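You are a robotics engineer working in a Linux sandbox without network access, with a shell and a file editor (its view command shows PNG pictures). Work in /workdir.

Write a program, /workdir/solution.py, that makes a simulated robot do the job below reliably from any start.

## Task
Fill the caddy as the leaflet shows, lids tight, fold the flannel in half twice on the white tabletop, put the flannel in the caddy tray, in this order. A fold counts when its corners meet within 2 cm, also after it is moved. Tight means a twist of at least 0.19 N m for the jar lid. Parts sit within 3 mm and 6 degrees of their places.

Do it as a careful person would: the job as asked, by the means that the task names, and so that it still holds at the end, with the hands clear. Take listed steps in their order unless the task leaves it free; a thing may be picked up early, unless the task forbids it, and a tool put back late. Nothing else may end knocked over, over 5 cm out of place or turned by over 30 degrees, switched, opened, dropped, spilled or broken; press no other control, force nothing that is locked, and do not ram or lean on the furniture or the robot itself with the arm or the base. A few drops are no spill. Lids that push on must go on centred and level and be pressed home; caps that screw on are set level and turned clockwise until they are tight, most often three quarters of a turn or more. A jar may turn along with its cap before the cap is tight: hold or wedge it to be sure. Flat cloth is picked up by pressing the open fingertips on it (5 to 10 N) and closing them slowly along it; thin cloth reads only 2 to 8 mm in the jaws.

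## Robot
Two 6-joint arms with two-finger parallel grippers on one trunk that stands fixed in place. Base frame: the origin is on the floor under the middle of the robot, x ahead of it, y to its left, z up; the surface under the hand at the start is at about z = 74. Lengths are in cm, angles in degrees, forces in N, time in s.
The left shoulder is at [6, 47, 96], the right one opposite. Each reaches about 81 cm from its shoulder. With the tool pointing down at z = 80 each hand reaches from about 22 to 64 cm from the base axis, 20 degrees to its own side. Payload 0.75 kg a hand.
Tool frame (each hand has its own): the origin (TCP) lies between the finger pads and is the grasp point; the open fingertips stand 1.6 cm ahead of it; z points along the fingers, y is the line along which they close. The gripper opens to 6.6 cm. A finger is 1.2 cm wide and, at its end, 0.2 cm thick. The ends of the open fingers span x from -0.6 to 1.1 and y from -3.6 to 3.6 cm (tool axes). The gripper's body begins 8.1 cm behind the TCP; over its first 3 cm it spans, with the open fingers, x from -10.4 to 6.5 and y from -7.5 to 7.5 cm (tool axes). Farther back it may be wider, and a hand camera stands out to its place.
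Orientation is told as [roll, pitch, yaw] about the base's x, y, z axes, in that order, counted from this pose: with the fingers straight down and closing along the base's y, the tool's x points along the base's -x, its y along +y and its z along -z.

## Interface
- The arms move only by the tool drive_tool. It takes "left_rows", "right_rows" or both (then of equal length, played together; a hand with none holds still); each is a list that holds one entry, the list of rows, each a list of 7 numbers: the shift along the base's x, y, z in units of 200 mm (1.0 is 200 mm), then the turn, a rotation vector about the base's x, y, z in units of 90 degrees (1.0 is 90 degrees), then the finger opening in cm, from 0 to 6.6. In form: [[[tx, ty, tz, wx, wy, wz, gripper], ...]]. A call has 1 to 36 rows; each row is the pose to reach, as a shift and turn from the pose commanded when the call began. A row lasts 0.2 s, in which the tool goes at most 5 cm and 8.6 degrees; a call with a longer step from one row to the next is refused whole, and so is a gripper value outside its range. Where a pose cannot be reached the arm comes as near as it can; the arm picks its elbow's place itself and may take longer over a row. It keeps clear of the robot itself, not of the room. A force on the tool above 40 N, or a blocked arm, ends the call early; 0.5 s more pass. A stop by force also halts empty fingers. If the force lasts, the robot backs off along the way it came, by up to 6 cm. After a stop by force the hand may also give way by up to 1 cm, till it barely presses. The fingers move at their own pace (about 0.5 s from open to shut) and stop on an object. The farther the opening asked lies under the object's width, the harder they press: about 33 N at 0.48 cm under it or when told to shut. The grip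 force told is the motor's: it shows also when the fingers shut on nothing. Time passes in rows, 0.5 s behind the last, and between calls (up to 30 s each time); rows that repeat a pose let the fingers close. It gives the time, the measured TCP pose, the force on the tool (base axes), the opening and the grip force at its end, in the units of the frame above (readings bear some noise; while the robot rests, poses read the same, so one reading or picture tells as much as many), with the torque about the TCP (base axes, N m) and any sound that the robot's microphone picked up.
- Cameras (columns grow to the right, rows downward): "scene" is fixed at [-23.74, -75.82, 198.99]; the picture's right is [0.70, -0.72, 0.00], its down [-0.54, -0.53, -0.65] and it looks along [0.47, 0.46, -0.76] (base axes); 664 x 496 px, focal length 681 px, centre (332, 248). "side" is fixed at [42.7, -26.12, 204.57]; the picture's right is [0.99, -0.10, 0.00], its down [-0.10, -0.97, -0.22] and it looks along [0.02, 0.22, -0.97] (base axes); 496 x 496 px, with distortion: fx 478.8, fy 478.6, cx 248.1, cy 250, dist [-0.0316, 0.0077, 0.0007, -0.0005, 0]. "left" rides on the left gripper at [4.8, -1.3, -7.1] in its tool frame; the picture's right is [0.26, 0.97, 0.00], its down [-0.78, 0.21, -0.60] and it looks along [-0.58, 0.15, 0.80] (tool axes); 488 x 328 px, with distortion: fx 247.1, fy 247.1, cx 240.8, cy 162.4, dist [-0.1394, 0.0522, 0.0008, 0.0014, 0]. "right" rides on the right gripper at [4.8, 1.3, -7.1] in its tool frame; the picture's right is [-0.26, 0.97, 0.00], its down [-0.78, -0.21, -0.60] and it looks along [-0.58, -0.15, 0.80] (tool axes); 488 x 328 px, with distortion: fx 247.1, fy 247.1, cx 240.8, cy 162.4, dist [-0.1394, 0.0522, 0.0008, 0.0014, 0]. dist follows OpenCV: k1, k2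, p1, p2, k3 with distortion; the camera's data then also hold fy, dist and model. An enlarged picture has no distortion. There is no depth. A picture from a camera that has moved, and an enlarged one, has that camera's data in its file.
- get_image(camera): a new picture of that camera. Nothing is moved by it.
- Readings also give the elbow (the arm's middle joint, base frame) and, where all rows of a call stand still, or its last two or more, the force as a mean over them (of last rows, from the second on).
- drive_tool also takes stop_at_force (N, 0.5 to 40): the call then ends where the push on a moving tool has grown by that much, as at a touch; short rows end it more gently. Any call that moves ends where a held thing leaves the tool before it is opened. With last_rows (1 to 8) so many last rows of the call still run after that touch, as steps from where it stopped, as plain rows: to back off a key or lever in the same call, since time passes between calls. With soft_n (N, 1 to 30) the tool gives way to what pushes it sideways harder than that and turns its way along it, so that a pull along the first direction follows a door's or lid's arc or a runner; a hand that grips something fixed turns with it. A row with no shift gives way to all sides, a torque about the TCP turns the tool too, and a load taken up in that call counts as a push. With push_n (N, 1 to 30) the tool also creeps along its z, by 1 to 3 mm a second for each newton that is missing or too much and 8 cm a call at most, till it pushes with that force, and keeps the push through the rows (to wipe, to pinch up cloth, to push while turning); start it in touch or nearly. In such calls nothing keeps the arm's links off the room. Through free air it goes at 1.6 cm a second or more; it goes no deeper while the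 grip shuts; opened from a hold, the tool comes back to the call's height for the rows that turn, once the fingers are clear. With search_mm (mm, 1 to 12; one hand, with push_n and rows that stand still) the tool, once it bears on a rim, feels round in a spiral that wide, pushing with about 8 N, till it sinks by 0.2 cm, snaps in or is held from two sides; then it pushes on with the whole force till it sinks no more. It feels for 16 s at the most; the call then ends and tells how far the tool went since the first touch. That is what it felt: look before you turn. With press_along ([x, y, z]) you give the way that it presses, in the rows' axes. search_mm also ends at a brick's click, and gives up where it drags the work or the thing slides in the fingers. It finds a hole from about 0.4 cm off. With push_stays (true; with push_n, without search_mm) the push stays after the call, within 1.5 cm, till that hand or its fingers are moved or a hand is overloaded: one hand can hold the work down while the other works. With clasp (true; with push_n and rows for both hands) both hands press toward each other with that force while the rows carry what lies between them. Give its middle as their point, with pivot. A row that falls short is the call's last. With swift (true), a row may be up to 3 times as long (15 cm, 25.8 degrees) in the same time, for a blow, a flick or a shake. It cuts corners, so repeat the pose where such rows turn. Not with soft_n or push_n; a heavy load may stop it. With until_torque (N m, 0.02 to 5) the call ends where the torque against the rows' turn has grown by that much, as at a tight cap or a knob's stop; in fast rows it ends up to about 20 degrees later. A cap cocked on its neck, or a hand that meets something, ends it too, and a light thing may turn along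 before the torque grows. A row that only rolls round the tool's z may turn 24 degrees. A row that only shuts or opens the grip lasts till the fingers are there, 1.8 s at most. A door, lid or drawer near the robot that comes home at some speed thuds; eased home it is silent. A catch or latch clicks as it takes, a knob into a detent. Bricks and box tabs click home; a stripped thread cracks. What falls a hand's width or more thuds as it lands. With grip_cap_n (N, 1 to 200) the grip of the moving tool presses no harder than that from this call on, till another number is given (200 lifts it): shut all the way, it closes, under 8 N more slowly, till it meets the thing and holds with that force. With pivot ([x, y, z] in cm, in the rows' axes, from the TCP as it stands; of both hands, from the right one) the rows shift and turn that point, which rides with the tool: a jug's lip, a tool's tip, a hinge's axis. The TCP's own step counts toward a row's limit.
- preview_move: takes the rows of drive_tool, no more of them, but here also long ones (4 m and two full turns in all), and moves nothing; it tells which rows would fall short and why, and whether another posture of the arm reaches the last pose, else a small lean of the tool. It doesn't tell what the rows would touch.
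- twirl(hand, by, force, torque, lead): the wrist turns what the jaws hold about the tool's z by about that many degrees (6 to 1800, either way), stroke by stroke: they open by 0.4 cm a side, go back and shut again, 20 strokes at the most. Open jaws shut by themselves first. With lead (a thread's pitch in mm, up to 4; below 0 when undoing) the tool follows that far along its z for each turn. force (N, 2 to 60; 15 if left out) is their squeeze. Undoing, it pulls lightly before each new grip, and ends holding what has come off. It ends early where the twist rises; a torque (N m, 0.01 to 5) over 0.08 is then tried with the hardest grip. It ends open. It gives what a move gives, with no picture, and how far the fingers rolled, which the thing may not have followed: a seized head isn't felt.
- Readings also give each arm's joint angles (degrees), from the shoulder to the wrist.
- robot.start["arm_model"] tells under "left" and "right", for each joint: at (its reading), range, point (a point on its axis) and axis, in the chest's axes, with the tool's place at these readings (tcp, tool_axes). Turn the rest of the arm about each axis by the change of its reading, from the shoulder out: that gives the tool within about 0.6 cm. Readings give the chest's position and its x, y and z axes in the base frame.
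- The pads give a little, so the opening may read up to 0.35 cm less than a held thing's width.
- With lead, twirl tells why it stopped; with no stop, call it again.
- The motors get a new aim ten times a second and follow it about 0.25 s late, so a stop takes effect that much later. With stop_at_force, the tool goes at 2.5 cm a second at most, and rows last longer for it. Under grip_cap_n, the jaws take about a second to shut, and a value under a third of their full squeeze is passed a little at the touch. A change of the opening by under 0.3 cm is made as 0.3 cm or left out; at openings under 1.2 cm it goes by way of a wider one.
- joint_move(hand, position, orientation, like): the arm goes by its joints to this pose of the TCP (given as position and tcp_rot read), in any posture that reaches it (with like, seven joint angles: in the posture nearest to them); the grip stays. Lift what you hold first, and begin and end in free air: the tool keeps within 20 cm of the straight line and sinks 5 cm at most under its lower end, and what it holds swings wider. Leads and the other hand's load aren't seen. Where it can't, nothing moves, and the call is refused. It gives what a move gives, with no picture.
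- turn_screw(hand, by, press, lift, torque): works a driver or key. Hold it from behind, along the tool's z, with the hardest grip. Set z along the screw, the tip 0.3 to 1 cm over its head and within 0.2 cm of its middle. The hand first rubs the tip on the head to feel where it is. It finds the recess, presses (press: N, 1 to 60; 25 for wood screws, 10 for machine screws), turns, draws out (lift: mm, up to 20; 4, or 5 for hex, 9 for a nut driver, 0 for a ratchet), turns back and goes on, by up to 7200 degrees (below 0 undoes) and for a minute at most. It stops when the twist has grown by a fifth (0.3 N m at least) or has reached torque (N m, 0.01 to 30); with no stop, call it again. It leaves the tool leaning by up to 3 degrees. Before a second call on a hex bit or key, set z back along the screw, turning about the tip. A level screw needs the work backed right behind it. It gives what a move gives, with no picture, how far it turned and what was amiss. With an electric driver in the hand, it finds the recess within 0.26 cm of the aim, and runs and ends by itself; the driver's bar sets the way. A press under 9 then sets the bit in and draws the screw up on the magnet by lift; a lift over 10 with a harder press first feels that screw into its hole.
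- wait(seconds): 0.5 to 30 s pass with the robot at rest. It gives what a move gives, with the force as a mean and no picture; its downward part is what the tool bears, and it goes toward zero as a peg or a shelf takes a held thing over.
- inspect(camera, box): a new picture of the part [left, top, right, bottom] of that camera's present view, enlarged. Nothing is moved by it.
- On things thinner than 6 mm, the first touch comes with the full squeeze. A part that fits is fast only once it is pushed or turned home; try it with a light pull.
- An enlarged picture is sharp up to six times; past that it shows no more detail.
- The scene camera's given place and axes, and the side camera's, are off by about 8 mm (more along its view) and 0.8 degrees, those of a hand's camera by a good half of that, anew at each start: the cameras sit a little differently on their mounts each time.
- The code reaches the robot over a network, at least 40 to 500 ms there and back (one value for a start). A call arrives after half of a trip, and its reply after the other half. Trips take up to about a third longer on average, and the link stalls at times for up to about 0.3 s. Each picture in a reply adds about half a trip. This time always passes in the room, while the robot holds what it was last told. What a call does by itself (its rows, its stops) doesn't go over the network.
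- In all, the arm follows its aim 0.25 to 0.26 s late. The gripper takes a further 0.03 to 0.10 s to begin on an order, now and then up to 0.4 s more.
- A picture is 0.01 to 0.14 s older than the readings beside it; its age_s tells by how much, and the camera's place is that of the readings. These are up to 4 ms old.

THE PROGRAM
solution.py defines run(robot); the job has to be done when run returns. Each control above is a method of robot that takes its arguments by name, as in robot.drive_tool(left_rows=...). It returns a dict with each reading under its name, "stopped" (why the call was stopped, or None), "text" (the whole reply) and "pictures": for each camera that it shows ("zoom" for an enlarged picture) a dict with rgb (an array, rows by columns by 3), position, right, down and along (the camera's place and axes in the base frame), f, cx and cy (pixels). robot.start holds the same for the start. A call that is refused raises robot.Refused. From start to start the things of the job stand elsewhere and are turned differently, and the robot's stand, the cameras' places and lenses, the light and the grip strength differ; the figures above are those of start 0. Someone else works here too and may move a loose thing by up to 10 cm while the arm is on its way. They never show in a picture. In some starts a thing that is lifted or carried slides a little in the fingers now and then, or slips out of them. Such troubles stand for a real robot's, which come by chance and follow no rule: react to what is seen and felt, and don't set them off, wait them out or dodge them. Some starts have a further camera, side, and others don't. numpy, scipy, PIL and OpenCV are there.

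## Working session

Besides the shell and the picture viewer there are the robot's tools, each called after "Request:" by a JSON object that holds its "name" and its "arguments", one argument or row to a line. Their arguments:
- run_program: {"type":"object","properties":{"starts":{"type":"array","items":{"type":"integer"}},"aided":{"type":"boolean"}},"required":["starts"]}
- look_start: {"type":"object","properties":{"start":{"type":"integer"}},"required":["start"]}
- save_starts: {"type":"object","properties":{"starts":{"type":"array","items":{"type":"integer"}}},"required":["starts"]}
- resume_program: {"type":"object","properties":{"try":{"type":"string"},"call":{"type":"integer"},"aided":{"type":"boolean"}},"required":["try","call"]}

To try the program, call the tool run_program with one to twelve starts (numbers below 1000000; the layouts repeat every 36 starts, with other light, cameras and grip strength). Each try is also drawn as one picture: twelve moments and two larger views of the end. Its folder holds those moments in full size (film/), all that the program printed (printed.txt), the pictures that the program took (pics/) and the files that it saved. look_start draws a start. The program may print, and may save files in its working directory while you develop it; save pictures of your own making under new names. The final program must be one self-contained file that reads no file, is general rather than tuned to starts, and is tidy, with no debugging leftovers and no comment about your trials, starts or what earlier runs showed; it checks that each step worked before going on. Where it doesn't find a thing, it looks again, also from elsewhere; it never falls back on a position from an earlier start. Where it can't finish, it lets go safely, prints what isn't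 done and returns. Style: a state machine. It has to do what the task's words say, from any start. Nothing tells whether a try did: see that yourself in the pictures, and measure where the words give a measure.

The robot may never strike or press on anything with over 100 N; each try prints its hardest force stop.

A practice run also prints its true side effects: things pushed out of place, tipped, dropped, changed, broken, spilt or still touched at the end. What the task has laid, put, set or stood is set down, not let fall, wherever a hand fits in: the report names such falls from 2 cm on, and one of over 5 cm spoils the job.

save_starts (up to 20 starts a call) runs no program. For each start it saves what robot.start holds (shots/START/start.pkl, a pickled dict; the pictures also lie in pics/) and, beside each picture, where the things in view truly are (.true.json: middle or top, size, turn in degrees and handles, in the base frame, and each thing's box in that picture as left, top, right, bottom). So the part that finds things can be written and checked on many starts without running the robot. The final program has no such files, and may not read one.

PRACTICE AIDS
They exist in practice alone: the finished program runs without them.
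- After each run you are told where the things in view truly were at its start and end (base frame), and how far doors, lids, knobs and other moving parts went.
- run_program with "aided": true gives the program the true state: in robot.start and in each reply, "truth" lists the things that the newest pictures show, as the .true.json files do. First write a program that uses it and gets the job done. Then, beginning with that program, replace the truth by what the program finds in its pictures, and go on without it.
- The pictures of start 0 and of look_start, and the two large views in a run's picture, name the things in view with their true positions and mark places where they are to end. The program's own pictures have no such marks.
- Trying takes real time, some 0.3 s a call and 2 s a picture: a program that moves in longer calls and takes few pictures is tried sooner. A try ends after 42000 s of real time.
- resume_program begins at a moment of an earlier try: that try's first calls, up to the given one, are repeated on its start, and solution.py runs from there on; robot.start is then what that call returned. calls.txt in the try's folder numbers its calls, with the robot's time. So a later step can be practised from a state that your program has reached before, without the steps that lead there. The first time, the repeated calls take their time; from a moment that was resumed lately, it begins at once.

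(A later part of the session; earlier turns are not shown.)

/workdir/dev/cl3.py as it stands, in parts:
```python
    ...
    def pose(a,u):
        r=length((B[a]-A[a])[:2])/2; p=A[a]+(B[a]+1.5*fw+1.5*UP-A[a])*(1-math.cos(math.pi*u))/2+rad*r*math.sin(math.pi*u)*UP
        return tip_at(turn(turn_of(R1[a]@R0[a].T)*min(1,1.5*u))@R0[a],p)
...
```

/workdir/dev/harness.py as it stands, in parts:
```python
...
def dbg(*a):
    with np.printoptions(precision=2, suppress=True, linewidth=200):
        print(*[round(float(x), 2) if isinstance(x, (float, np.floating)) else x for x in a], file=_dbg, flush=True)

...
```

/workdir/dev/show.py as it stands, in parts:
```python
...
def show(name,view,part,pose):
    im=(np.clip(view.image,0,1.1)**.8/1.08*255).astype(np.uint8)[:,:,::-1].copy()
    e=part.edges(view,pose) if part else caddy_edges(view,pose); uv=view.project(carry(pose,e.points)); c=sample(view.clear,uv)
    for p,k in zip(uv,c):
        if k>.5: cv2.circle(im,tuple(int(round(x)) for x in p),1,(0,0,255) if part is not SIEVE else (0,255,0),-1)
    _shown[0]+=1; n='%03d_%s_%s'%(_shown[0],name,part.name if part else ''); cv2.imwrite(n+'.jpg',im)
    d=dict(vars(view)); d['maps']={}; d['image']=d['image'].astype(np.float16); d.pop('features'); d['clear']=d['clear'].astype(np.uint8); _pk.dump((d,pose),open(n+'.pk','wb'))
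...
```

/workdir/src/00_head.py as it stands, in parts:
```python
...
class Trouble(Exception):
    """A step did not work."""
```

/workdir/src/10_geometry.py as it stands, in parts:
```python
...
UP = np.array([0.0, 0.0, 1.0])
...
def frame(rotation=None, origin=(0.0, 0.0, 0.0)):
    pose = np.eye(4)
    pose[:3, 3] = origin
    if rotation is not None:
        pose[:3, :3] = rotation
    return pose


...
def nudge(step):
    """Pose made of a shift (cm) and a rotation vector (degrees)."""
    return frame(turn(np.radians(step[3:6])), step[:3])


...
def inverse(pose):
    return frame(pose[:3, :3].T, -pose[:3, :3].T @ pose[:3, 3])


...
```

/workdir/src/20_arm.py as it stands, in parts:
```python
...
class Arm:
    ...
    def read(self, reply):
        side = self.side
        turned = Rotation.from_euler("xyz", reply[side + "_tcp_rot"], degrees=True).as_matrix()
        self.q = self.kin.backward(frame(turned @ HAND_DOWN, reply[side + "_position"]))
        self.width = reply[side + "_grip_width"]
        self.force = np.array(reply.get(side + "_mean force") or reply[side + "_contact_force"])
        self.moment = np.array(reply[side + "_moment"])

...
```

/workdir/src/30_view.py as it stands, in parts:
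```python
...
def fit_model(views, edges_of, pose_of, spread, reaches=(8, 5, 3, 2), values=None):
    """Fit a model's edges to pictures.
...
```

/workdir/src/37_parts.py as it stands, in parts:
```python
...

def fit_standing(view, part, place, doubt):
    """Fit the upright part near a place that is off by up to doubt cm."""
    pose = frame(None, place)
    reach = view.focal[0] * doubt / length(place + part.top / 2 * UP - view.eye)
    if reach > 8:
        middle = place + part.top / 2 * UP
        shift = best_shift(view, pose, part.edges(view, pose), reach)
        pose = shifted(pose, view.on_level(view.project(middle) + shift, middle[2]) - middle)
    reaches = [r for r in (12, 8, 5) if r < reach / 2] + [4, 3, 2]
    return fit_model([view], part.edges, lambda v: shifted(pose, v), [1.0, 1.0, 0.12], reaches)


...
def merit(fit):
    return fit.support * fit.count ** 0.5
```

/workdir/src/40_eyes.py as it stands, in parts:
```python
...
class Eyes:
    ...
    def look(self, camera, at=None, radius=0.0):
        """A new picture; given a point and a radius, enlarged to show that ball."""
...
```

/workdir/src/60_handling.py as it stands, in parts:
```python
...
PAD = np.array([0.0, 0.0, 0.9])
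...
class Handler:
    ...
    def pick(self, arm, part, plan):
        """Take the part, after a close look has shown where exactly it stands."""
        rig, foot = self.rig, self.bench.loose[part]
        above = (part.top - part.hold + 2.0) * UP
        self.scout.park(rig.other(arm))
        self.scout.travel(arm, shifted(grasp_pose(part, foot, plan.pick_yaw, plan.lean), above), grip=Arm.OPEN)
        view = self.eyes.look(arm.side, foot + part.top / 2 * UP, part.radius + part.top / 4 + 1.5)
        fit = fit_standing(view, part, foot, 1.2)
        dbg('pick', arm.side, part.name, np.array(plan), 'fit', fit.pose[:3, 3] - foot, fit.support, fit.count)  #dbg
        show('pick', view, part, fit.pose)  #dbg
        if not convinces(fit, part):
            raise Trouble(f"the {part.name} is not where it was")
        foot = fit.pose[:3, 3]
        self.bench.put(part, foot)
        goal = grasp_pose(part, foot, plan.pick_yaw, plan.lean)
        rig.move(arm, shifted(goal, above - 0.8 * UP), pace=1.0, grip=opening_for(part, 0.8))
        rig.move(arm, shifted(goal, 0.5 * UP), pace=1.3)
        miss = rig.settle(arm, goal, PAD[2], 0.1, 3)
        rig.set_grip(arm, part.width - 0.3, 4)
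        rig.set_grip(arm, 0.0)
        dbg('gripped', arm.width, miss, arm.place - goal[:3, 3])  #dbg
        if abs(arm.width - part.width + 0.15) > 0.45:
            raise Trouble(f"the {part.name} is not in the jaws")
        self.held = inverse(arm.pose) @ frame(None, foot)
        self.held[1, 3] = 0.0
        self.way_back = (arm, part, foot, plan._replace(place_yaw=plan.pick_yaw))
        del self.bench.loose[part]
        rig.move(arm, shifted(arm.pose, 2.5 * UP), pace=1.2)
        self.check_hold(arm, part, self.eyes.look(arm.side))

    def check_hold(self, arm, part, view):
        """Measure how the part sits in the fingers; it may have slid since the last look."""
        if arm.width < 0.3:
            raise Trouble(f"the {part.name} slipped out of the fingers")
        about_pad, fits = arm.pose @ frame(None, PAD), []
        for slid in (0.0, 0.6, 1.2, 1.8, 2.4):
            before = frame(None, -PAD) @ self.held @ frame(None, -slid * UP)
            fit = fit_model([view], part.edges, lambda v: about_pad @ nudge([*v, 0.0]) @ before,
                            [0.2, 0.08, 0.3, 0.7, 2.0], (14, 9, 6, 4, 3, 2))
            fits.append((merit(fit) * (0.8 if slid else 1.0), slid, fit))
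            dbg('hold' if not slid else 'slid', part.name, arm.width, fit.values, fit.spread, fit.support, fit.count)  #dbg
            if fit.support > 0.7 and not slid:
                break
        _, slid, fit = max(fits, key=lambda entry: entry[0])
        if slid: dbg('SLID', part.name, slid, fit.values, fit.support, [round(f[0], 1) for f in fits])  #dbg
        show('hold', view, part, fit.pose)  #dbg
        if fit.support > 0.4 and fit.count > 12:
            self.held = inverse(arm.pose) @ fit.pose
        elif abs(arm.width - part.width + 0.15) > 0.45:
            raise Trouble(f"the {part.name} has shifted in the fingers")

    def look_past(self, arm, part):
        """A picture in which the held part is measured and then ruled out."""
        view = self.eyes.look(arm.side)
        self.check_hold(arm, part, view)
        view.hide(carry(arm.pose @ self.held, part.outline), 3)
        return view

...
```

```bash
cd /workdir && python3 - <<'E'
s=open('src/60_handling.py').read()
a=s.index('    def check_hold'); b=s.index('    def look_past')
s=s[:a]+'''    def check_hold(self, arm, part, view):
        """Measure how the part sits in the fingers; it may have slid since the last look."""
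        if arm.width < 0.3:
            raise Trouble(f"the {part.name} slipped out of the fingers")
        pad = arm.pose @ frame(None, PAD)

        def refit(pose, reaches):
            return fit_model([view], part.edges, lambda v: pad @ nudge([*v, 0.0]) @ inverse(pad) @ pose,
                             [0.2, 0.08, 0.3, 0.7, 2.0], reaches)

        before = arm.pose @ self.held
        fit = refit(before, (14, 9, 6, 4, 3, 2))
        dbg('hold', part.name, arm.width, fit.values, fit.spread, fit.support, fit.count)  #dbg
        if fit.support < 0.75:
            slid = max((fit_model([view], part.edges, lambda v, s=slide: before @ frame(None, v - s * UP),
                                  [0.04, 0.04, 0.2], (6, 4, 2)) for slide in np.arange(0, 2.5, 0.4)), key=merit)
            if before[2, 3] - slid.pose[2, 3] > 0.35:
                dbg('SLID', part.name, before[2, 3] - slid.pose[2, 3], merit(fit), merit(slid), merit(refit(slid.pose, (9, 6, 4, 3, 2))))  #dbg
                fit = max(fit, refit(slid.pose, (9, 6, 4, 3, 2)), key=merit)
        show('hold', view, part, fit.pose)  #dbg
        if fit.support > 0.4 and fit.count > 12:
            self.held = inverse(arm.pose) @ fit.pose
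        elif abs(arm.width - part.width + 0.15) > 0.45:
            raise Trouble(f"the {part.name} has shifted in the fingers")

'''+s[b:]
s=s.replace("fit = fit_standing(view, part, foot, 1.2)","fit = fit_standing(view, part, foot, 1.2, 0.4)")
open('src/60_handling.py','w').write(s)
s=open('src/37_parts.py').read()
s=s.replace('''def fit_standing(view, part, place, doubt):
    """Fit the upright part near a place that is off by up to doubt cm."""''','''def fit_standing(view, part, place, doubt, height_doubt=0.12):
    """Fit the upright part near a place that is off by up to doubt cm."""''').replace("[1.0, 1.0, 0.12], reaches","[1.0, 1.0, height_doubt], reaches")
open('src/37_parts.py','w').write(s)
E
cat dev/cl3.py | tail -32; cat dev/cl4.py dev/cl5.py dev/cl6.py
```

```text
    both(rig,{k:[tip_pose(RS[k],e[k]+10*UP)] for k in e}); a=pinch3(rig,{k:(RS[k],e[k]) for k in e},w,7)
    RS={L:hand_rotation(-math.pi/2,lean),Rr:hand_rotation(math.pi/2,lean)}; half=11.55+.1
    both(rig,{k:tip_pose(RS[k],a[k]+16*UP) for k in e},1.5)
    P={k:taut(np.array([xend,yend+s*half,74.15]),-X,18,14,.7) for k,s in ((L,1),(Rr,-1))}
    both(rig,{k:tip_pose(RS[k],P[k][0]+2*UP) for k in e},1.5); tips(rig,RS,P)
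    rig.play({k:[k.q+k.lag]*4 for k in a},{k:[1,2,3,4] for k in a})
    both(rig,{k:shifted(k.pose,7*UP-X) for k in a},1.5)
    expect([[xend+13.5,yend+s*14.8,74] for s in (1,-1,-1,1)]); C=truec(robot,eyes); along=unit(at_height(C[3]+C[0]-C[2]-C[1],0)); G=np.array([C[3]-C[0],C[2]-C[1]]).round(1).tolist()
    rotate_strip(rig,C.mean(0)-7*np.cross(along,UP),heading(along),np.array([*mid,74]),0,9,off); away(rig)
    C=truec(robot,eyes); dbg('GAP1',G,'z',(C[:,2]-74).round(1)); return C
def turn_page(robot,rig,eyes,C,sr=1.5,sl=12.3,fwd=10,h=1.5,k=0.0,rad=.92,**kw):
    L,Rr=rig.left,rig.right; fw=unit(at_height(C[3]+C[0]-C[2]-C[1],0)); lf=np.cross(UP,fw); lean=math.radians(23)
    far=C[[0,3]]; e=far.mean(0)+fw*(max(far@fw)-far.mean(0)@fw); e=e+lf*(max(far@lf)-e@lf)
    RS={L:hand_rotation(heading(lf),lean,heading(-lf)),Rr:hand_rotation(heading(-lf),lean,heading(lf))}; d=kw.get('d',3.4)
    rig.move(Rr,tip_pose(RS[Rr],e+sr*lf-2*fw+9*UP)); log=hem(robot,eyes,rig,Rr,RS[Rr],e+sr*lf,fw,name='r',**kw); D=truec(robot,eyes)[[0,3]]-tip(Rr)
    log.append(np.stack([D@fw,D[:,2]],1).round(1).tolist())
    rig.move(Rr,shifted(Rr.pose,.4*UP),pace=1)
    rig.move(L,tip_pose(RS[L],e+sl*lf-2*fw+9*UP)); log+=hem(robot,eyes,rig,L,RS[L],e+sl*lf,fw,name='l',d=3.4)
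    both(rig,{a:tip_at(turn(np.cross(fw,UP)*math.radians(12))@RS[a],tip(a)+6*fw+1.5*UP) for a in rig.arms},1.2); expect(C+6*fw); C=truec(robot,eyes)
    A={a:tip(a) for a in rig.arms}; R0={a:a.pose[:3,:3] for a in rig.arms}; R1={a:turn(np.cross(fw,UP)*math.radians(fwd))@hand_rotation(heading(s*lf),math.radians(17),heading(-s*lf)) for a,s in ((L,1),(Rr,-1))}
    def targets(D): return {a:at_height(D[[1,2]].mean(0)+s*lf+(d+k)*fw,74+h) for a,s in ((L,sl),(Rr,sr))}
    B=targets(C); us=np.linspace(0,1,25)[1:]
    def pose(a,u):
        r=length((B[a]-A[a])[:2])/2; p=A[a]+(B[a]+1.5*fw+1.5*UP-A[a])*(1-math.cos(math.pi*u))/2+rad*r*math.sin(math.pi*u)*UP
        return tip_at(turn(turn_of(R1[a]@R0[a].T)*min(1,1.5*u))@R0[a],p)
    rig.follow({a:[a.joints_for(pose(a,u)) for u in us[:8]] for a in rig.arms}); D=truec(robot,eyes); log.append(length(D[[0,3]]-tip(Rr)).round(1))
    rig.follow({a:[a.joints_for(pose(a,u)) for u in us[8:]] for a in rig.arms}); D=truec(robot,eyes); B=targets(D); log.append('slid%.1f'%((D-C)[1]@fw))
    both(rig,{a:tip_at(R1[a],B[a]) for a in B},1.0); D=truec(robot,eyes); log.append('slid%.1f'%((D-C)[1]@fw))
    rig.play({a:[a.q+a.lag]*5 for a in B},{a:[1.2,2.4,3.6,4.8,4.8] for a in B})
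    both(rig,{a:shifted(a.pose,-7*a.pose[:3,2]+1*fw) for a in B},1.5); away(rig)
    expect([C[1]]*4,[C[1],C[1]+14.8*fw,C[1]+14.8*(fw+lf),C[1]+14.8*lf]); G=truec(robot,eyes); save('s1',eyes.look('scene',C[1]+7*(fw+lf),12))
    dbg('PAGE',*log); dbg('FOLD2',report(G,fw,lf),'z1',G[1,2]-74,'SPREAD',spread(G)); return G
rad=math.radians
def zs(D): return (D[:,2]-74).round(1).tolist()
def edge_pinch(rig,arm,R0,e,o,w,d,zi,F=6,rise=0):
    inner=at_height(e-d*o,74+zi); gap=w-d
    def P(x):
        zo=74.08+rise*np.clip((w-gap-.15-x)/1.0,0,1)
        return jaw_pose(R0,inner,o,x,float(np.clip(math.atan((inner[2]-zo)/(x+.2)),-rad(15)*min(1,x/1.5),rad(8))))
    rig.move(arm,shifted(P(w),8*UP),shifted(P(w),2.5*UP),grip=w); rig.settle(arm,shifted(P(w),1.5*UP),1.6,.1,2); press_on(rig,{arm:arm.line(P(w),.5,least=4)},F)
    ws=np.linspace(w,0,int(w/.35)+1)[1:]; cs=[pressed(arm,c,F) for c in arm.commands([arm.joints_for(P(x)) for x in ws])]
    if rig.play({arm:cs+cs[-1:]*2},{arm:ws}): rig.play({arm:cs[-1:]*5},{arm:0})
    return ['L%.2f'%arm.width]
def bite(rig,eyes,g,lf,leanr=33,wr=5.5,name=None):
    L,Rr=rig.left,rig.right; RR=hand_rotation(heading(-lf),rad(leanr),heading(lf)); back=-RR[:,2]
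    rig.move(Rr,tip_pose(RR,g+14*back-4*lf),tip_pose(RR,g+6*back),grip=wr)
    rig.move(Rr,tip_pose(RR,g+.4*UP),pace=1.2); rig.settle(Rr,tip_pose(RR,g),1.6,.1,2)
    if name: save(name,eyes.look('right'))
    if rig.set_grip(Rr,0,10): rig.set_grip(Rr,0,4)
    rig.set_grip(Rr,0,2); log=['R%.2f'%Rr.width]
    rig.set_grip(L,3.5,3); rig.move(L,shifted(L.pose,5*UP+3*lf),pace=2); rig.move(L,frame(hand_rotation(0),(32,38,100)))
    R=hand_rotation(heading(-lf)); rig.play({Rr:Rr.commands(Rr.line(tip_pose(R,g+13*UP-3*lf),1.5))})
    return log
def lay(rig,A,end,v,Lh,lam=33,h=.9,drag=3,slope=38,out=6,ss=(-1,)):
    R=min((hand_rotation(heading(s*v)-math.pi/2,rad(lam),heading(-v)) for s in ss),key=lambda R:abs(A.joints_for(tip_at(R,end))[5]))
    run=(Lh+1-h)/math.tan(rad(slope)); P=[end+h*UP-drag*v-(1-u)*(run*v-(Lh+1-h)*UP) for u in np.linspace(0,1,14)]+[end+h*UP-drag*v*u for u in (.75,.5,.25,0)]
    z=max(tip(A)[2],P[0][2]+2.5); rig.move(A,tip_at(R,at_height(P[0],z)),pace=2.5); rig.move(A,tip_at(R,P[0]),pace=1.5); rig.play({A:A.commands([A.joints_for(tip_at(R,p)) for p in P])})
    up=R@np.array([0,1,0]); up*=np.sign(up[2]); ws=[1,2,3,3,3,3,3,3,3,3]; fs=[0,0,0,.5,1.3,2.3,3.4,4.4,5.3,6]
    rig.play({A:A.commands([A.joints_for(tip_at(R,P[-1]+up*w/2+v*f*out/6)) for w,f in zip(ws,fs)])},{A:ws})
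    rig.move(A,shifted(A.pose,7*UP),pace=2)
def tent(robot,rig,eyes,C,H=7,sr=6.8,xend=39,w=4.2,d=3.2,rise=0,inner=None,**kw):
    L,Rr=rig.left,rig.right; fw=unit(at_height(C[3]+C[0]-C[2]-C[1],0)); lf=np.cross(UP,fw); m=C.mean(0)
    if inner:
        RL=hand_rotation(heading(lf),rad(18),heading(-lf)); rig.move(L,tip_pose(RL,m+inner*lf+10*UP)); pinch3(rig,{L:(RL,m+inner*lf)},4.0,4,74.25); log=['L%.2f'%L.width]
    else: log=edge_pinch(rig,L,hand_rotation(heading(fw)),m+14.6*lf,lf,w,d,.25,rise=rise)
    rig.play({L:L.commands(L.line(tip_at(turn(np.cross(-lf,UP)*rad(0 if inner else 28))@L.pose[:3,:3],tip(L)+H*UP-(.8 if inner else -.5)*lf),1.2))}); save('t0',eyes.look('scene',m+6*lf+3*UP,15))
    log+=bite(rig,eyes,at_height(m+sr*lf,74.45),lf)
    D=truec(robot,eyes); log.append((D-tip(Rr))[:,2].round(1).tolist()); save('t3',eyes.look('scene',tip(Rr)-2*UP,11))
    v=toward(rad(220)); lay(rig,Rr,np.array([xend,-2,74.2]),v,9,**kw); away(rig)
    lf=np.cross(v,UP); c=np.array([xend,-2,74])-8.5*v-7*lf; expect([c]*4,[c,c+14.8*v,c+14.8*(lf+v),c+14.8*lf]); G=truec(robot,eyes); save('t4',eyes.look('scene',G.mean(0)+7*(lf+v),12))
    dbg('TENT',*log,(G-G[1]).round(1).tolist(),'SPREAD',spread(G)); return G
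def to_tray(robot,rig,eyes,w=4.2,d=3.2,rise=0,H=6.5,side=2.2,back=1.5):
    L,A=rig.left,rig.right; C=truec(robot,eyes); O=carry(eyes.M,robot.truth['flannel']['corners']); m=at_height(O.mean(0),74); u=unit(at_height(O[length(O-C.mean(0)).argmin()]-m,0))
    o=-rot_z(math.pi/4)@u; lf=np.cross(o,UP); e=m+o*(max(O@o)-m@o)
    log=edge_pinch(rig,L,hand_rotation(heading(-lf),rad(18)),e+(7.4-side)*lf,o,w,d,.5,rise=rise)
    rig.play({L:L.commands(L.line(shifted(L.pose,H*UP-back*o),1.2))}); save('c0',eyes.look('scene',m+3*UP,12))
    log+=bite(rig,eyes,at_height(tip(L)+(e-tip(L))@lf*lf-.6*lf,74.9),lf,wr=6.6,name='c1')
    D=truec(robot,eyes); Lh=tip(A)[2]-D[:,2].mean(); save('c2',eyes.look('scene',tip(A)-3*UP,11))
    T=robot.truth['caddy']; cad=eyes.M@table_pose(*T['centre'][:2],T['yaw']); tray=carry(cad,[0,4.6,.95])
    v=min((cad[:3,0],-cad[:3,0],cad[:3,1]),key=lambda t:abs(wrap(heading(t)-heading(o))))
    Lh=float(np.clip(Lh,7,13)); lay(rig,A,tray+v*(Lh-7.4)+.2*UP,v,Lh+1,out=4,ss=(1,-1)); rig.move(A,shifted(A.pose,4*UP),frame(hand_rotation(.5),(32,-2,96)))
    G=truec(robot,eyes); save('c4',eyes.look('scene',tray,13)); T=robot.truth['caddy']; cad=eyes.M@table_pose(*T['centre'][:2],T['yaw'])
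    dbg('CARRY',*log,'hang',Lh,spread(D),'corners',(carry(inverse(cad),G)-[0,4.6,.95]).round(1).tolist(),'SPREAD',spread(G))
def rel(C,v):
    D=C-C[1]; return ' '.join('%.1f/%.1f'%(-D[k]@v,D[k]@np.cross(v,UP)) for k in (2,0,3))+' s%.2f'%spread(C)
def fold_strip(robot,rig,eyes,xend=30,yend=1,w=4.0,off=0):
    L,Rr=rig.left,rig.right
    C=drag(robot,rig,eyes,27); lean=rad(14); both(rig,{k:shifted(k.pose,6*UP) for k in rig.arms}); along=unit(at_height(C[3]+C[0]-C[2]-C[1],0))
    e={L:(C[3]+C[0])/2-3.3*along+off*X,Rr:(C[2]+C[1])/2+3.3*along+off*X}; RS={L:hand_rotation(heading(-along),lean),Rr:hand_rotation(heading(along),lean)}
    both(rig,{k:[tip_pose(RS[k],e[k]+10*UP)] for k in e}); a=pinch3(rig,{k:(RS[k],e[k]) for k in e},w,7)
    RS={L:hand_rotation(-math.pi/2,lean),Rr:hand_rotation(math.pi/2,lean)}; half=11.65
    both(rig,{k:tip_pose(RS[k],a[k]+16*UP) for k in e},1.5)
    P={k:taut(np.array([xend,yend+s*half,74.15]),-X,18,14,.7) for k,s in ((L,1),(Rr,-1))}
    both(rig,{k:tip_pose(RS[k],P[k][0]+2*UP) for k in e},1.5); tips(rig,RS,P)
    rig.play({k:[k.q+k.lag]*4 for k in a},{k:[1,2,3,4] for k in a})
    both(rig,{k:shifted(k.pose,7*UP-X) for k in a},1.5)
    expect([[xend+13.5,yend+s*14.8,74] for s in (1,-1,-1,1)]); C=truec(robot,eyes); dbg('GAP1',np.array([C[3]-C[0],C[2]-C[1]]).round(1).tolist()); return C
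def ruck(robot,rig,eyes,C,p=1.0,span=6.0,F=4,w=6.6):
    L,Rr=rig.left,rig.right; u=unit(at_height(C[3]+C[0]-C[2]-C[1],0)); m=C.mean(0)-7.3*np.cross(u,UP); S={L:1,Rr:-1}
    RS={k:hand_rotation(heading(s*u),rad(24),heading(-s*u)) for k,s in S.items()}
    def P(k,x,z=0): return tip_pose(RS[k],at_height(m+S[k]*x*u,74.22+z))
    both(rig,{k:[P(k,span+9,9),P(k,span,1.5)] for k in S},grip=w)
    press_on(rig,{k:k.line(P(k,span),.6,least=4) for k in S},F)
    press_on(rig,{k:[k.joints_for(P(k,x)) for x in np.linspace(span,span-p-.15,8)] for k in S},F); D=truec(robot,eyes)
    both(rig,{k:[P(k,span-p,1.5),P(k,span+5,8)] for k in S},2); rig.move(L,frame(hand_rotation(0),(32,38,100))); E=truec(robot,eyes)
    dbg('RUCK',((D-C)@u).round(1),((E-C)@u).round(1)); save('t0',eyes.look('scene',m,15)); return E
def lay2(robot,eyes,rig,A,end,v,Lh,lam=8,h=.8,drag=2,slope=41,fw=1.5,log=None,side=0):
    R=min((hand_rotation(heading(s*v)-math.pi/2,rad(lam),heading(-v)) for s in (1,-1)),key=lambda R:abs(A.joints_for(tip_at(R,end))[5]-A.q[5]))
    R=R@rot_y(rad(side))
    run=(Lh+1-h)/math.tan(rad(slope)); P=[end+h*UP-drag*v-(1-u)*(run*v-(Lh+1-h)*UP) for u in np.linspace(0,1,14)]+[end+h*UP-drag*v*u for u in (.75,.5,.25,0)]
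    z=max(tip(A)[2],P[0][2]+2.5); rig.move(A,tip_at(R,at_height(P[0],z)),pace=2.5); rig.move(A,tip_at(R,P[0]),pace=1.5); rig.play({A:A.commands([A.joints_for(tip_at(R,p)) for p in P])})
    log.append('laid '+rel(truec(robot,eyes),v))
    ws=[1,2,3,4,5,6,6]; rig.play({A:A.commands([A.joints_for(tip_at(R,P[-1]+v*w*.4+w*.08*UP)) for w in ws])},{A:ws}); log.append('open '+rel(truec(robot,eyes),v))
    rig.move(A,shifted(A.pose,7*UP+fw*v),pace=2)
def fold_two(robot,rig,eyes,C,p=1.0,w=4.5,F=3,**kw):
    A=rig.right; u=unit(at_height(C[3]+C[0]-C[2]-C[1],0)); out=np.cross(u,UP); m=C.mean(0)-7.3*out; E=ruck(robot,rig,eyes,C,p,max(6,4.4+p)); m=m+((E.mean(0)-m)@u)*u
    R=hand_rotation(heading(out),rad(4)); rig.move(A,tip_pose(R,m+9*UP)); pinch3(rig,{A:(R,m)},w,F,74.25,12); D=truec(robot,eyes); log=['R%.2f'%A.width,((D-E)@u).round(1)]
    rig.play({A:A.commands(A.line(tip_pose(R,at_height(m,89)-2*Y),1.5))}); D=truec(robot,eyes); log.append((D-tip(A))[:,2].round(1)); Lh=float(np.clip(tip(A)[2]-D[:,2].mean(),7,13.5)); save('t3',eyes.look('scene',tip(A)-4*UP,11))
    v=toward(rad(160)); end=np.array([31,-1,74.2]); lay2(robot,eyes,rig,A,end,v,Lh,log=log,**kw); away(rig)
    lf=np.cross(v,UP); c=end-Lh*v-7*lf; expect([c]*4,[c,c+14.8*v,c+14.8*(lf+v),c+14.8*lf]); G=truec(robot,eyes); save('t4',eyes.look('scene',end-4*v,12))
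    dbg('FOLD2',*log,'END',rel(G,v)); return v,end
def carry_spine(robot,rig,eyes,v,end,lam=35,w=3.2,under=.3,**kw):
    A=rig.right; C=truec(robot,eyes); O=carry(eyes.M,robot.truth['flannel']['corners']); e=end+v*(np.sort(O@v)[-2:].mean()-end@v)
    R=min((hand_rotation(heading(s*v)-math.pi/2,rad(lam),heading(-v)) for s in (1,-1)),key=lambda R:abs(A.joints_for(tip_at(R,end))[5])); up=R[:,1]*np.sign(-R[:,1]@v)
    def P(x,d,z=0): return tip_at(R,at_height(e+d*v,74.05+z)+up*(x/2+.1))
    rig.move(A,P(w,1.2,8),P(w,1.2,1.2),grip=w); press_on(rig,{A:A.line(P(w,1.2),.5,least=4)},3); z0=low_tip(A,v)-74.05+.12; rig.move(A,P(w,1.2,z0+.5),pace=.6); rig.settle(A,P(w,1.0,z0),1.6,.04,3)
    rig.play({A:A.commands([A.joints_for(P(w,d,z0)) for d in np.linspace(1.0,-under,5)])})
    ws=np.linspace(w,0,10)[1:]; cs=A.commands([A.joints_for(P(x,-under,z0)) for x in ws])
    if rig.play({A:cs+cs[-1:]*2},{A:ws}): rig.play({A:cs[-1:]*5},{A:0})
    log=['R%.2f'%A.width,'grip '+rel(truec(robot,eyes),v)]; save('c1',eyes.look('right')); a=tip(A); R1=hand_rotation(heading(-R[:,0]))
    rig.play({A:A.commands(A.route([tip_at(R,a+1.5*UP),tip_at(R1,a+16*UP-4*v)],1.5))}); D=truec(robot,eyes); log.append((D-tip(A))[:,2].round(1)); Lh=float(np.clip(tip(A)[2]-D[:,2].mean(),7,14)); save('c2',eyes.look('scene',tip(A)-5*UP,11))
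    T=robot.truth['caddy']; cad=eyes.M@table_pose(*T['centre'][:2],T['yaw']); tray=carry(cad,[0,4.6,.95])
    v=min((cad[:3,0],-cad[:3,0],cad[:3,1]),key=lambda t:abs(wrap(heading(t)-heading(v))))
    lay2(robot,eyes,rig,A,tray+v*(Lh-8.4)+.2*UP,v,Lh,log=log,drag=1.5,fw=0); rig.move(A,shifted(A.pose,4*UP),frame(hand_rotation(.5),(32,-2,96)))
    G=truec(robot,eyes); save('c4',eyes.look('scene',tray,13)); dbg('CARRY',*log,'END',rel(G,v))
def hold_crease(robot,eyes,rig,R,g,lf,log):
    L=rig.left; rig.move(L,tip_pose(R,g+10*UP))
    for k in range(3):
        pinch3(rig,{L:(R,g)},4.0+.6*(k>0),5,74.2); log.append('L%.2f'%L.width)
        if L.width>.33: break
        rig.play({L:L.commands(L.route([tip_pose(R,at_height(g,78.7)),tip_pose(R,at_height(g,76))],1.2))}); rig.set_grip(L,4.6,4)
def fold_tent(robot,rig,eyes,C,sl=12.0,sr=6.8,H=7,lam=10,hl=0,v=172,**kw):
    L,A=rig.left,rig.right; fw=unit(at_height(C[3]+C[0]-C[2]-C[1],0)); lf=np.cross(UP,fw); m=C.mean(0); log=[]
    RL=hand_rotation(heading(lf),rad(18),heading(-lf)); a=at_height(m+sl*lf,74.25); hold_crease(robot,eyes,rig,RL,a,lf,log)
    rig.play({L:L.commands(L.line(tip_pose(RL,a+H*UP-.8*lf),1.2))}); D=truec(robot,eyes); log.append(((D-C)@fw).round(1)); save('t0',eyes.look('scene',m+6*lf+3*UP,15))
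    log+=bite(rig,eyes,at_height(m+sr*lf,74.45),lf)
    D=truec(robot,eyes); log.append((D-tip(A))[[2,1,0,3],2].round(1)); Lh=float(np.clip(tip(A)[2]-D[:,2].mean(),6,10)); save('t3',eyes.look('scene',tip(A)-1*UP,11))
    v=toward(rad(v)); end=np.array([35,-2.5,74.2]); lay2(robot,eyes,rig,A,end,v,Lh,lam=lam,drag=2.5,slope=41,fw=2.5,log=[]); away(rig)
    lf=np.cross(v,UP); c=end-8*v-7*lf; expect([c]*4,[c,c+14.8*v,c+14.8*(lf+v),c+14.8*lf]); G=truec(robot,eyes); save('t4',eyes.look('scene',end,12))
    dbg('FOLD2',*log,'END',rel(G,v)); return v,end
def bulge_pinch(rig,A,R,e,v,w=3.2,under=.8):
    up=R[:,1]*np.sign(-R[:,1]@v)
    def P(x,d,z=0): return tip_pose(R,at_height(e+d*v,74.05+z)+up*(x/2+.1))
    rig.move(A,P(w,1.3,9),P(w,1.3,1.2),grip=w); press_on(rig,{A:A.line(P(w,1.3,-.2),.5,least=4)},3); z0=low_tip(A,v)-74.05+.12; rig.move(A,P(w,1.3,z0+.5),pace=.6); rig.settle(A,P(w,1.0,z0),1.6,.04,3)
    rig.play({A:A.commands([A.joints_for(P(w,d,z0)) for d in np.linspace(1.0,.2,3)])})
    cs=A.commands([A.joints_for(P(w*(1-u),.2-(under+.2)*u,z0+.25*u)) for u in np.linspace(0,1,10)[1:]])
    if rig.play({A:cs+cs[-1:]*2},{A:np.linspace(w,0,10)[1:]}): rig.play({A:cs[-1:]*5},{A:0})
    return ['L%.2f'%A.width]
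def carry_deep(robot,rig,eyes,v,end,side=2.5,H=7.5,back=3.5,lam=10,hl=20,**kw):
    L,A=rig.left,rig.right; C=truec(robot,eyes); O=carry(eyes.M,robot.truth['flannel']['corners']); lf=np.cross(v,UP); m=at_height(O.mean(0),74); m=m+lf*((O@lf).max()-7.4-m@lf); e=m+v*(np.sort(O@v)[-2:].mean()-m@v)
    R0=hand_rotation(heading(-lf),rad(16)); R=turn(np.cross(-v,UP)*rad(9))@R0
    log=bulge_pinch(rig,L,R,e+(7.4-side)*lf,v,**kw)
    if L.width<.1: rig.move(L,shifted(L.pose,3*UP),pace=1.5); log+=hem(robot,eyes,rig,L,R0,e+(7.4-side)*lf,v,3.4,2.6,5,.1,9,False,.46)[2:]
    log.append('grip '+rel(truec(robot,eyes),v)); a=tip(L)
    rig.play({L:L.commands([L.joints_for(tip_at(R0,a+H*math.sin(u*math.pi/2)*UP-back*(1-math.cos(u*math.pi/2))*v)) for u in np.linspace(0,1,10)[1:]])}); save('c0',eyes.look('scene',m+3*UP,12)); log.append('up '+rel(truec(robot,eyes),v))
    g=at_height(tip(L)+(e-tip(L))@lf*lf-.3*lf,75.0); RR=hand_rotation(heading(-lf),rad(33),heading(lf)); b=-RR[:,2]
    rig.move(A,tip_pose(RR,g+16*b-4*lf),tip_pose(RR,g+9*b+.7*v),grip=6.6); rig.move(A,tip_pose(RR,g+.7*v),pace=1.2); save('c1',eyes.look('right'))
    cs=A.commands([A.joints_for(tip_pose(RR,g+x*v)) for x in np.linspace(.7,0,12)])
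    if rig.play({A:cs+cs[-1:]*2},{A:np.linspace(6.6,0,12)}): rig.set_grip(A,0,5)
    log+=['R%.2f'%A.width,'bit '+rel(truec(robot,eyes),v)]
    rig.set_grip(L,3.5,3); rig.move(L,shifted(L.pose,5*UP+3*lf),pace=2); rig.move(L,frame(hand_rotation(0),(32,38,100)))
    R=hand_rotation(heading(-lf),rad(hl),heading(lf)); rig.play({A:A.commands(A.line(tip_pose(R,g+13*UP-3*lf-3*v),1.5))})
    D=truec(robot,eyes); log.append((D-tip(A))[[2,1,0,3],2].round(1)); Lh=float(np.clip(tip(A)[2]-D[:,2].mean(),6,11)); save('c2',eyes.look('scene',tip(A)-1*UP,11))
    T=robot.truth['caddy']; cad=eyes.M@table_pose(*T['centre'][:2],T['yaw']); tray=carry(cad,[0,4.6,.95])
    v=min((cad[:3,0],-cad[:3,0],cad[:3,1],-cad[:3,1]),key=lambda t:abs(wrap(heading(t)-rad(235))))
    lay2(robot,eyes,rig,A,tray+v*(Lh-7.9)+.2*UP,v,Lh,lam=lam,log=[],drag=1.5,fw=1,side=hl); rig.move(A,shifted(A.pose,4*UP),frame(hand_rotation(.5),(32,-2,96)))
    G=truec(robot,eyes); save('c4',eyes.look('scene',tray,13)); dbg('CARRY',*log,'END',rel(G,v))
```

```bash
cd /workdir && cat dev/cl8.py; cat dev/exp30.py; cat dev/grid.sh dev/sum.sh dev/dr.sh dev/mk.sh; cat dev/mock.py dev/dry.py
```

```text
def push_x(robot,rig,eyes,m,fw,p=1.6,stop=4.2,F=9,w=2.5):
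    L,Rr=rig.left,rig.right; lf=np.cross(UP,fw); S={L:1,Rr:-1}; span=stop+p+w/2
    RS={k:hand_rotation(heading(s*lf),rad(30),heading(-s*lf)) for k,s in S.items()}
    def P(k,x,z=0,y=.8): return tip_pose(RS[k],at_height(m+S[k]*(x*fw+y*lf),74.22+z))
    both(rig,{k:[P(k,span,9,7),P(k,span,1.5)] for k in S},grip=w)
    press_on(rig,{k:k.line(P(k,span),.6,least=4) for k in S},F)
    press_on(rig,{k:[k.joints_for(P(k,x)) for x in np.linspace(span,span-p-.15,8)] for k in S},F)
    both(rig,{k:[P(k,span-p,1.5),P(k,span-p,7,10)] for k in S},2)
def saddle(robot,rig,eyes,C,p=1.6,d=1.7,lean=45,off=1.0,w=4.5,xend=32,rise=1.5):
    L,Rr=rig.left,rig.right; S={L:1,Rr:-1}; fw=unit(at_height(C[3]+C[0]-C[2]-C[1],0)); lf=np.cross(UP,fw); m=at_height(C.mean(0),74); O=carry(eyes.M,robot.truth['flannel']['corners'])
    half=7.45; m=m+half*lf+off*fw; push_x(robot,rig,eyes,m,fw,p); E=truec(robot,eyes); log=['push',((E-C)@fw).round(1)]; m=m+((E-C).mean(0)@fw)*fw
    RS={k:hand_rotation(heading(fw),rad(lean),heading(-s*lf)) for k,s in S.items()}
    def P(k,c,x,R=None):
        R=RS[k] if R is None else R; up=R[:,1]*np.sign(R[2,1]); return tip_at(R,c+up*(x/2+.1))
    def at(k,dd,z): return at_height(m+S[k]*(half-dd)*lf,74+z)
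    both(rig,{k:[P(k,at(k,-5,8),w),P(k,at(k,-1.5,1.6),w)] for k in S},grip=w)
    for k in S: rig.settle(k,P(k,at(k,-.6,.9),w),1.6,.1,2)
    save('t0',eyes.look('scene',m+2*UP,12)); save('r0',eyes.look('right')); save('l0',eyes.look('left'))
    both(rig,{k:P(k,at(k,d,.5),w) for k in S},.8); save('r1',eyes.look('right')); save('l1',eyes.look('left'))
    us=np.linspace(0,1,10)[1:]; cs={k:k.commands([k.joints_for(P(k,at(k,d,.5+rise*u),w*(1-u))) for u in us]) for k in S}
    if rig.play({k:c+c[-1:]*2 for k,c in cs.items()},{k:w*(1-us) for k in S}): rig.play({k:c[-1:]*5 for k,c in cs.items()},{k:0 for k in S})
    log.append('W%.2f/%.2f'%(L.width,Rr.width)); save('t1',eyes.look('scene',m+2*UP,12))
    rig.play({k:k.commands(k.line(P(k,at(k,d-.4,16),0),1.5)) for k in S}); D=truec(robot,eyes); log.append((D-tip(Rr))[[2,1,0,3],2].round(1)); save('t3',eyes.look('scene',m+9*UP,14))
    R2={k:hand_rotation(0,rad(lean),heading(-s*Y)) for k,s in S.items()}; end={k:np.array([xend,m[1]+s*(half-d+.4),74.15]) for k,s in S.items()}
    T={k:taut(end[k],-X,18,14,.6) for k in S}
    both(rig,{k:P(k,T[k][0]+2*UP,0,R2[k]) for k in S},1.5); rig.play({k:k.commands([k.joints_for(P(k,c,0,R2[k])) for c in T[k]]) for k in S}); log.append('laid '+rel(truec(robot,eyes),-X))
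    ws=[.6,1.2,1.8,2.4,2.4,2.4,2.4,2.4,2.4,2.4]; outs=[0,0,0,0,.3,.9,1.6,2.3,3,3.5]
    rig.play({k:k.commands([k.joints_for(P(k,T[k][-1]+o*(s*Y+.3*UP),x,R2[k])) for x,o in zip(ws,outs)]) for k,s in S.items()},{k:ws for k in S})
    away(rig); v=-X; c=np.array([xend+14,m[1]-7.4,74]); expect([c]*4,[c,c+14.8*v,c+14.8*(Y+v),c+14.8*Y]); G=truec(robot,eyes); save('t4',eyes.look('scene',np.array([xend+7,m[1],74]),12))
    dbg('FOLD2',*log,'END',rel(G,v)); return v,np.array([xend,m[1],74])
def tent2(robot,rig,eyes,C,p=1.0,w=5.5,F=6,sl=12.0,sr=6.8,H=6,lam=10,v=172,off=.6,zr=.45):
    L,A=rig.left,rig.right; fw=unit(at_height(C[3]+C[0]-C[2]-C[1],0)); lf=np.cross(UP,fw); m=C.mean(0)+off*fw; log=[]; E=C
    if p:
        push_x(robot,rig,eyes,at_height(m+7.45*lf,74),fw,p,4.0); E=truec(robot,eyes); log=['push',((E-C)@fw).round(1)]; m=m+((E-C).mean(0)@fw)*fw
        rig.move(A,frame(hand_rotation(0),(30,-35,100)))
    RL=hand_rotation(heading(lf),rad(18),heading(-lf)); a=at_height(m+sl*lf,74.25); rig.move(L,tip_pose(RL,a+8*UP)); pinch3(rig,{L:(RL,a)},w,F,74.2,11); log+=['L%.2f'%L.width,((truec(robot,eyes)-C)@fw).round(1)]; save('t1',eyes.look('scene',m+7*lf,13))
    rig.play({L:L.commands(L.line(tip_pose(RL,a+H*UP-.8*lf),1.2))}); D=truec(robot,eyes); log.append(((D-C)@fw).round(1)); save('t0',eyes.look('scene',m+6*lf+3*UP,13))
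    log+=bite(rig,eyes,at_height(m+sr*lf,74+zr),lf,wr=6.4,name='r0')
    D=truec(robot,eyes); log.append((D-tip(A))[[2,1,0,3],2].round(1)); Lh=float(np.clip(tip(A)[2]-D[:,2].mean(),5,10)); save('t3',eyes.look('scene',tip(A)-1*UP,11))
    v=toward(rad(v)); end=np.array([36,-3.5,74.2]); lay2(robot,eyes,rig,A,end,v,Lh,lam=lam,drag=2.5,slope=41,fw=2.5,log=log); away(rig)
    lf=np.cross(v,UP); c=end-8*v-7*lf; expect([c]*4,[c,c+14.8*v,c+14.8*(lf+v),c+14.8*lf]); G=truec(robot,eyes); save('t4',eyes.look('scene',end,12))
    dbg('FOLD2',*log,'END',rel(G,v)); return v,end
VS=[dict(),dict(p=1.6,w=6.6,H=5),dict(p=0,w=6.6,F=5)]
def main(robot):
    robot=Logged(robot); n=counter(); rig=Rig(robot); eyes=Eyes(rig); cached_calibration(robot,rig,eyes); k1=VS[n%len(VS)]; dbg('VAR',n)
    C=fold_near(robot,rig,eyes); v,end=tent2(robot,rig,eyes,C,**k1); carry_deep(robot,rig,eyes,v,end)
#!/bin/bash
# usage: grid.sh RUN scale name1 name2 ...
cd /workdir; r=$1; sc=$2; shift 2; python3 - <<P
import glob,cv2,numpy as np,re
ds=glob.glob('runs/${r}_*'); names="$*".split()
def var(d):
    m=re.search(r'VAR (\d+)',open(d+'/debug.txt').read()); return int(m.group(1)) if m else 0
rows=[]; W,H=int(664*$sc),int(496*$sc)
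for d in sorted(ds,key=var):
    row=[]
    for n in names:
        im=cv2.imread(f'{d}/{n}.jpg'); im=np.zeros((H,W,3),np.uint8) if im is None else cv2.resize(im,(W,H),interpolation=cv2.INTER_AREA)
        cv2.putText(im,f'{var(d)}:{d.split("start")[1]} {n}',(3,14),0,.5,(0,200,255),1); row.append(im)
    rows.append(np.hstack(row))
cv2.imwrite('view/m.png',np.vstack(rows))
P
#!/bin/bash
# usage: sum.sh RUN pattern
cd /workdir; for d in $(ls -d runs/$1_*); do echo -n "${d#runs/*start}: "; grep -E "$2" $d/debug.txt | tr -s ' ' | tr '\n' '|' | sed "s/'//g"; echo; done | sort -k3 -n
#!/bin/bash
cd /workdir; python3 dev/dry.py ${1:-1} 2>&1 | awk '/^dry|Error|Trace|File/{print; n=0; next} {if(n++<4) print}' | head -40
#!/bin/bash
cd /workdir; rm -f cache/count; cat src/*.py dev/harness.py dev/calib0.py dev/cl0.py dev/cl1.py dev/cl2.py dev/cl3.py dev/cl4.py dev/cl5.py dev/cl6.py dev/cl7.py dev/cl8.py "$@" > solution.py; python3 -m py_compile solution.py && echo ok
"""kinematics-only stand-in for the robot: catches reach and row errors offline"""
import sys,os,math,numpy as np,importlib.util
sys.path.insert(0,'/workdir/dev'); import common
from scipy.spatial.transform import Rotation as Ro
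BOXES=np.array([[[-10.4,-3,-13],[0,3,-8.1]],[[-2.5,-7.5,-11.5],[2.5,7.5,-8.1]],[[0,-3.5,-11],[6.8,3.5,-6.3]],[[-2,-5,-8.1],[2,5,-3]],[[-3.5,-3.5,-20],[3.5,3.5,-11]]])
PTS=np.vstack([lo+(hi-lo)*np.stack(np.meshgrid(*[np.linspace(0,1,6)]*3),-1).reshape(-1,3) for lo,hi in BOXES])
def module(path='/workdir/solution.py'):
    os.makedirs('/tmp/mock',exist_ok=True); os.chdir('/tmp/mock')
    sp=importlib.util.spec_from_file_location('sol',path); S=importlib.util.module_from_spec(sp); sys.modules['sol']=S; sp.loader.exec_module(S); return S
class Mock:
    class Refused(Exception): pass
    def __init__(self,S,n=33):
        self.S=S; self.start=common.start(n); self.rig=S.Rig(self); self.P={a.side:a.pose for a in self.rig.arms}; self.g={'left':6.6,'right':6.6}; self.worst={}
    def reply(self,text=''):
        r={'stopped':None,'text':text,'pictures':{}}
        for s,P in self.P.items():
            r[s+'_position']=list(P[:3,3]); r[s+'_tcp_rot']=list(Ro.from_matrix(P[:3,:3]@self.S.HAND_DOWN.T).as_euler('xyz',degrees=True)); r[s+'_grip_width']=self.g[s]; r[s+'_contact_force']=[0,0,0]
        return r
    def drive_tool(self,**kw):
        S=self.S
        tr={a.side:[self.P[a.side]] for a in self.rig.arms}
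        for a in self.rig.arms:
            rows=kw.get(a.side+'_rows')
            if not rows: continue
            base=self.P[a.side]
            for r in rows[0]:
                P=S.frame(S.turn(np.array(r[3:6])*math.pi/2)@base[:3,:3],base[:3,3]+20*np.array(r[:3])); q=a.kin.backward(P)
                tr[a.side].append(P)
                if np.any(q<a.kin.low) or np.any(q>a.kin.high) or q[2]<math.radians(34): print('REACH',a.side,P[:3,3].round(1),np.degrees(q).round())
            self.P[a.side]=P; self.g[a.side]=r[6]
        worst=9
        for k in range(max(map(len,tr.values()))):
            A,B=(t[min(k,len(t)-1)] for t in tr.values())
            for P,Q in ((A,B),(B,A)):
                p=S.carry(S.inverse(P)@Q,PTS); d=min(np.linalg.norm(np.maximum(np.maximum(lo-p,p-hi),0),axis=1).min() for lo,hi in BOXES)
                if d<worst: worst,where=d,(A[:3,3].round(1),B[:3,3].round(1))
        if worst<.8: print('HANDS',round(worst,1),where)
        return self.reply()
import sys; sys.path.insert(0,'/workdir/dev')
from mock import *
import inspect
S=module(); T=common.truth(33); N=int(sys.argv[1]) if len(sys.argv)>1 else 1
for n in range(N):
    m=Mock(S); m.truth=T; S.Logged=lambda r:r; S.counter=lambda:n; S.save=lambda *a:None; S.dbg=lambda *a:None
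    st={'C':np.array(common.truth(33)['flannel']['own_corners'])}
    def cal(r,rig,eyes): eyes.M=np.eye(4); eyes.look=lambda *a,**k:None
    S.cached_calibration=cal; S.truec=S.corners_true=lambda r,e:st['C'].copy()
    if n==0: orig={k:getattr(S,k) for k in ('drag','hang_fold','rotate_strip','page','page2','hang2') if hasattr(S,k)}
    def drag(r,rig,e,x=23.9,y=1.0):
        orig['drag'](r,rig,e,x,y); st['C']=np.array([[x,y+14.5,74],[x,y-14.5,74],[x+29.7,y-14.5,74],[x+29.7,y+14.5,74]],float); return st['C'].copy()
    def hf(rig,e,RS,w,F,end,d,*a,**k):
        orig['hang_fold'](rig,e,RS,w,F,end,d,*a,**k); x=end[0]-13.5*d[0]; st['C']=np.array([[x,end[1]+s*14.8,74] for s in (1,-1,-1,1)],float)
    def rs(rig,m0,h0,m1,h1,*a):
        orig['rotate_strip'](rig,m0,h0,m1,h1,*a); st['C']=(st['C']-m0)@S.rot_z(h1-h0).T+m1
    def wrap_page(name):
        def pg(r,rig,e,C,*a,**k):
            orig[name](r,rig,e,C,*a,**k); u=S.unit(C[0]-C[1]); f=np.cross(u,S.UP)*k.get('hand',1); st['C']=np.array([C[1]]*4)
            T['flannel']['corners']=[C[1],C[1]+14.8*u,C[1]+14.8*(u+f),C[1]+14.8*f]; return st['C'].copy()
        return pg
    def h2(rig,e,RS,w,F,end,d,*a,**k):
        orig['hang2'](rig,e,RS,w,F,end,d,*a,**k); x=end[0]-13.5*d[0]
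        if 'seq' in k:
            c=np.array([x,end[1]-7.4,74]); st['C']=np.array([c]*4); T['flannel']['corners']=[c,c+14.8*d,c+14.8*(d+S.Y),c+14.8*S.Y]
        else: st['C']=np.array([[x,end[1]+s*14.8,74] for s in (1,-1,-1,1)],float)
    def ex(C,O=None):
        st['C']=np.array(C,float)
        if O is not None: T['flannel']['corners']=O
    S.expect=ex
    S.hang2=h2
    S.drag,S.hang_fold,S.rotate_strip=drag,hf,rs
    for k in ('page','page2'):
        if k in orig: setattr(S,k,wrap_page(k))
    S.main(m); print('dry',n,'done')
```

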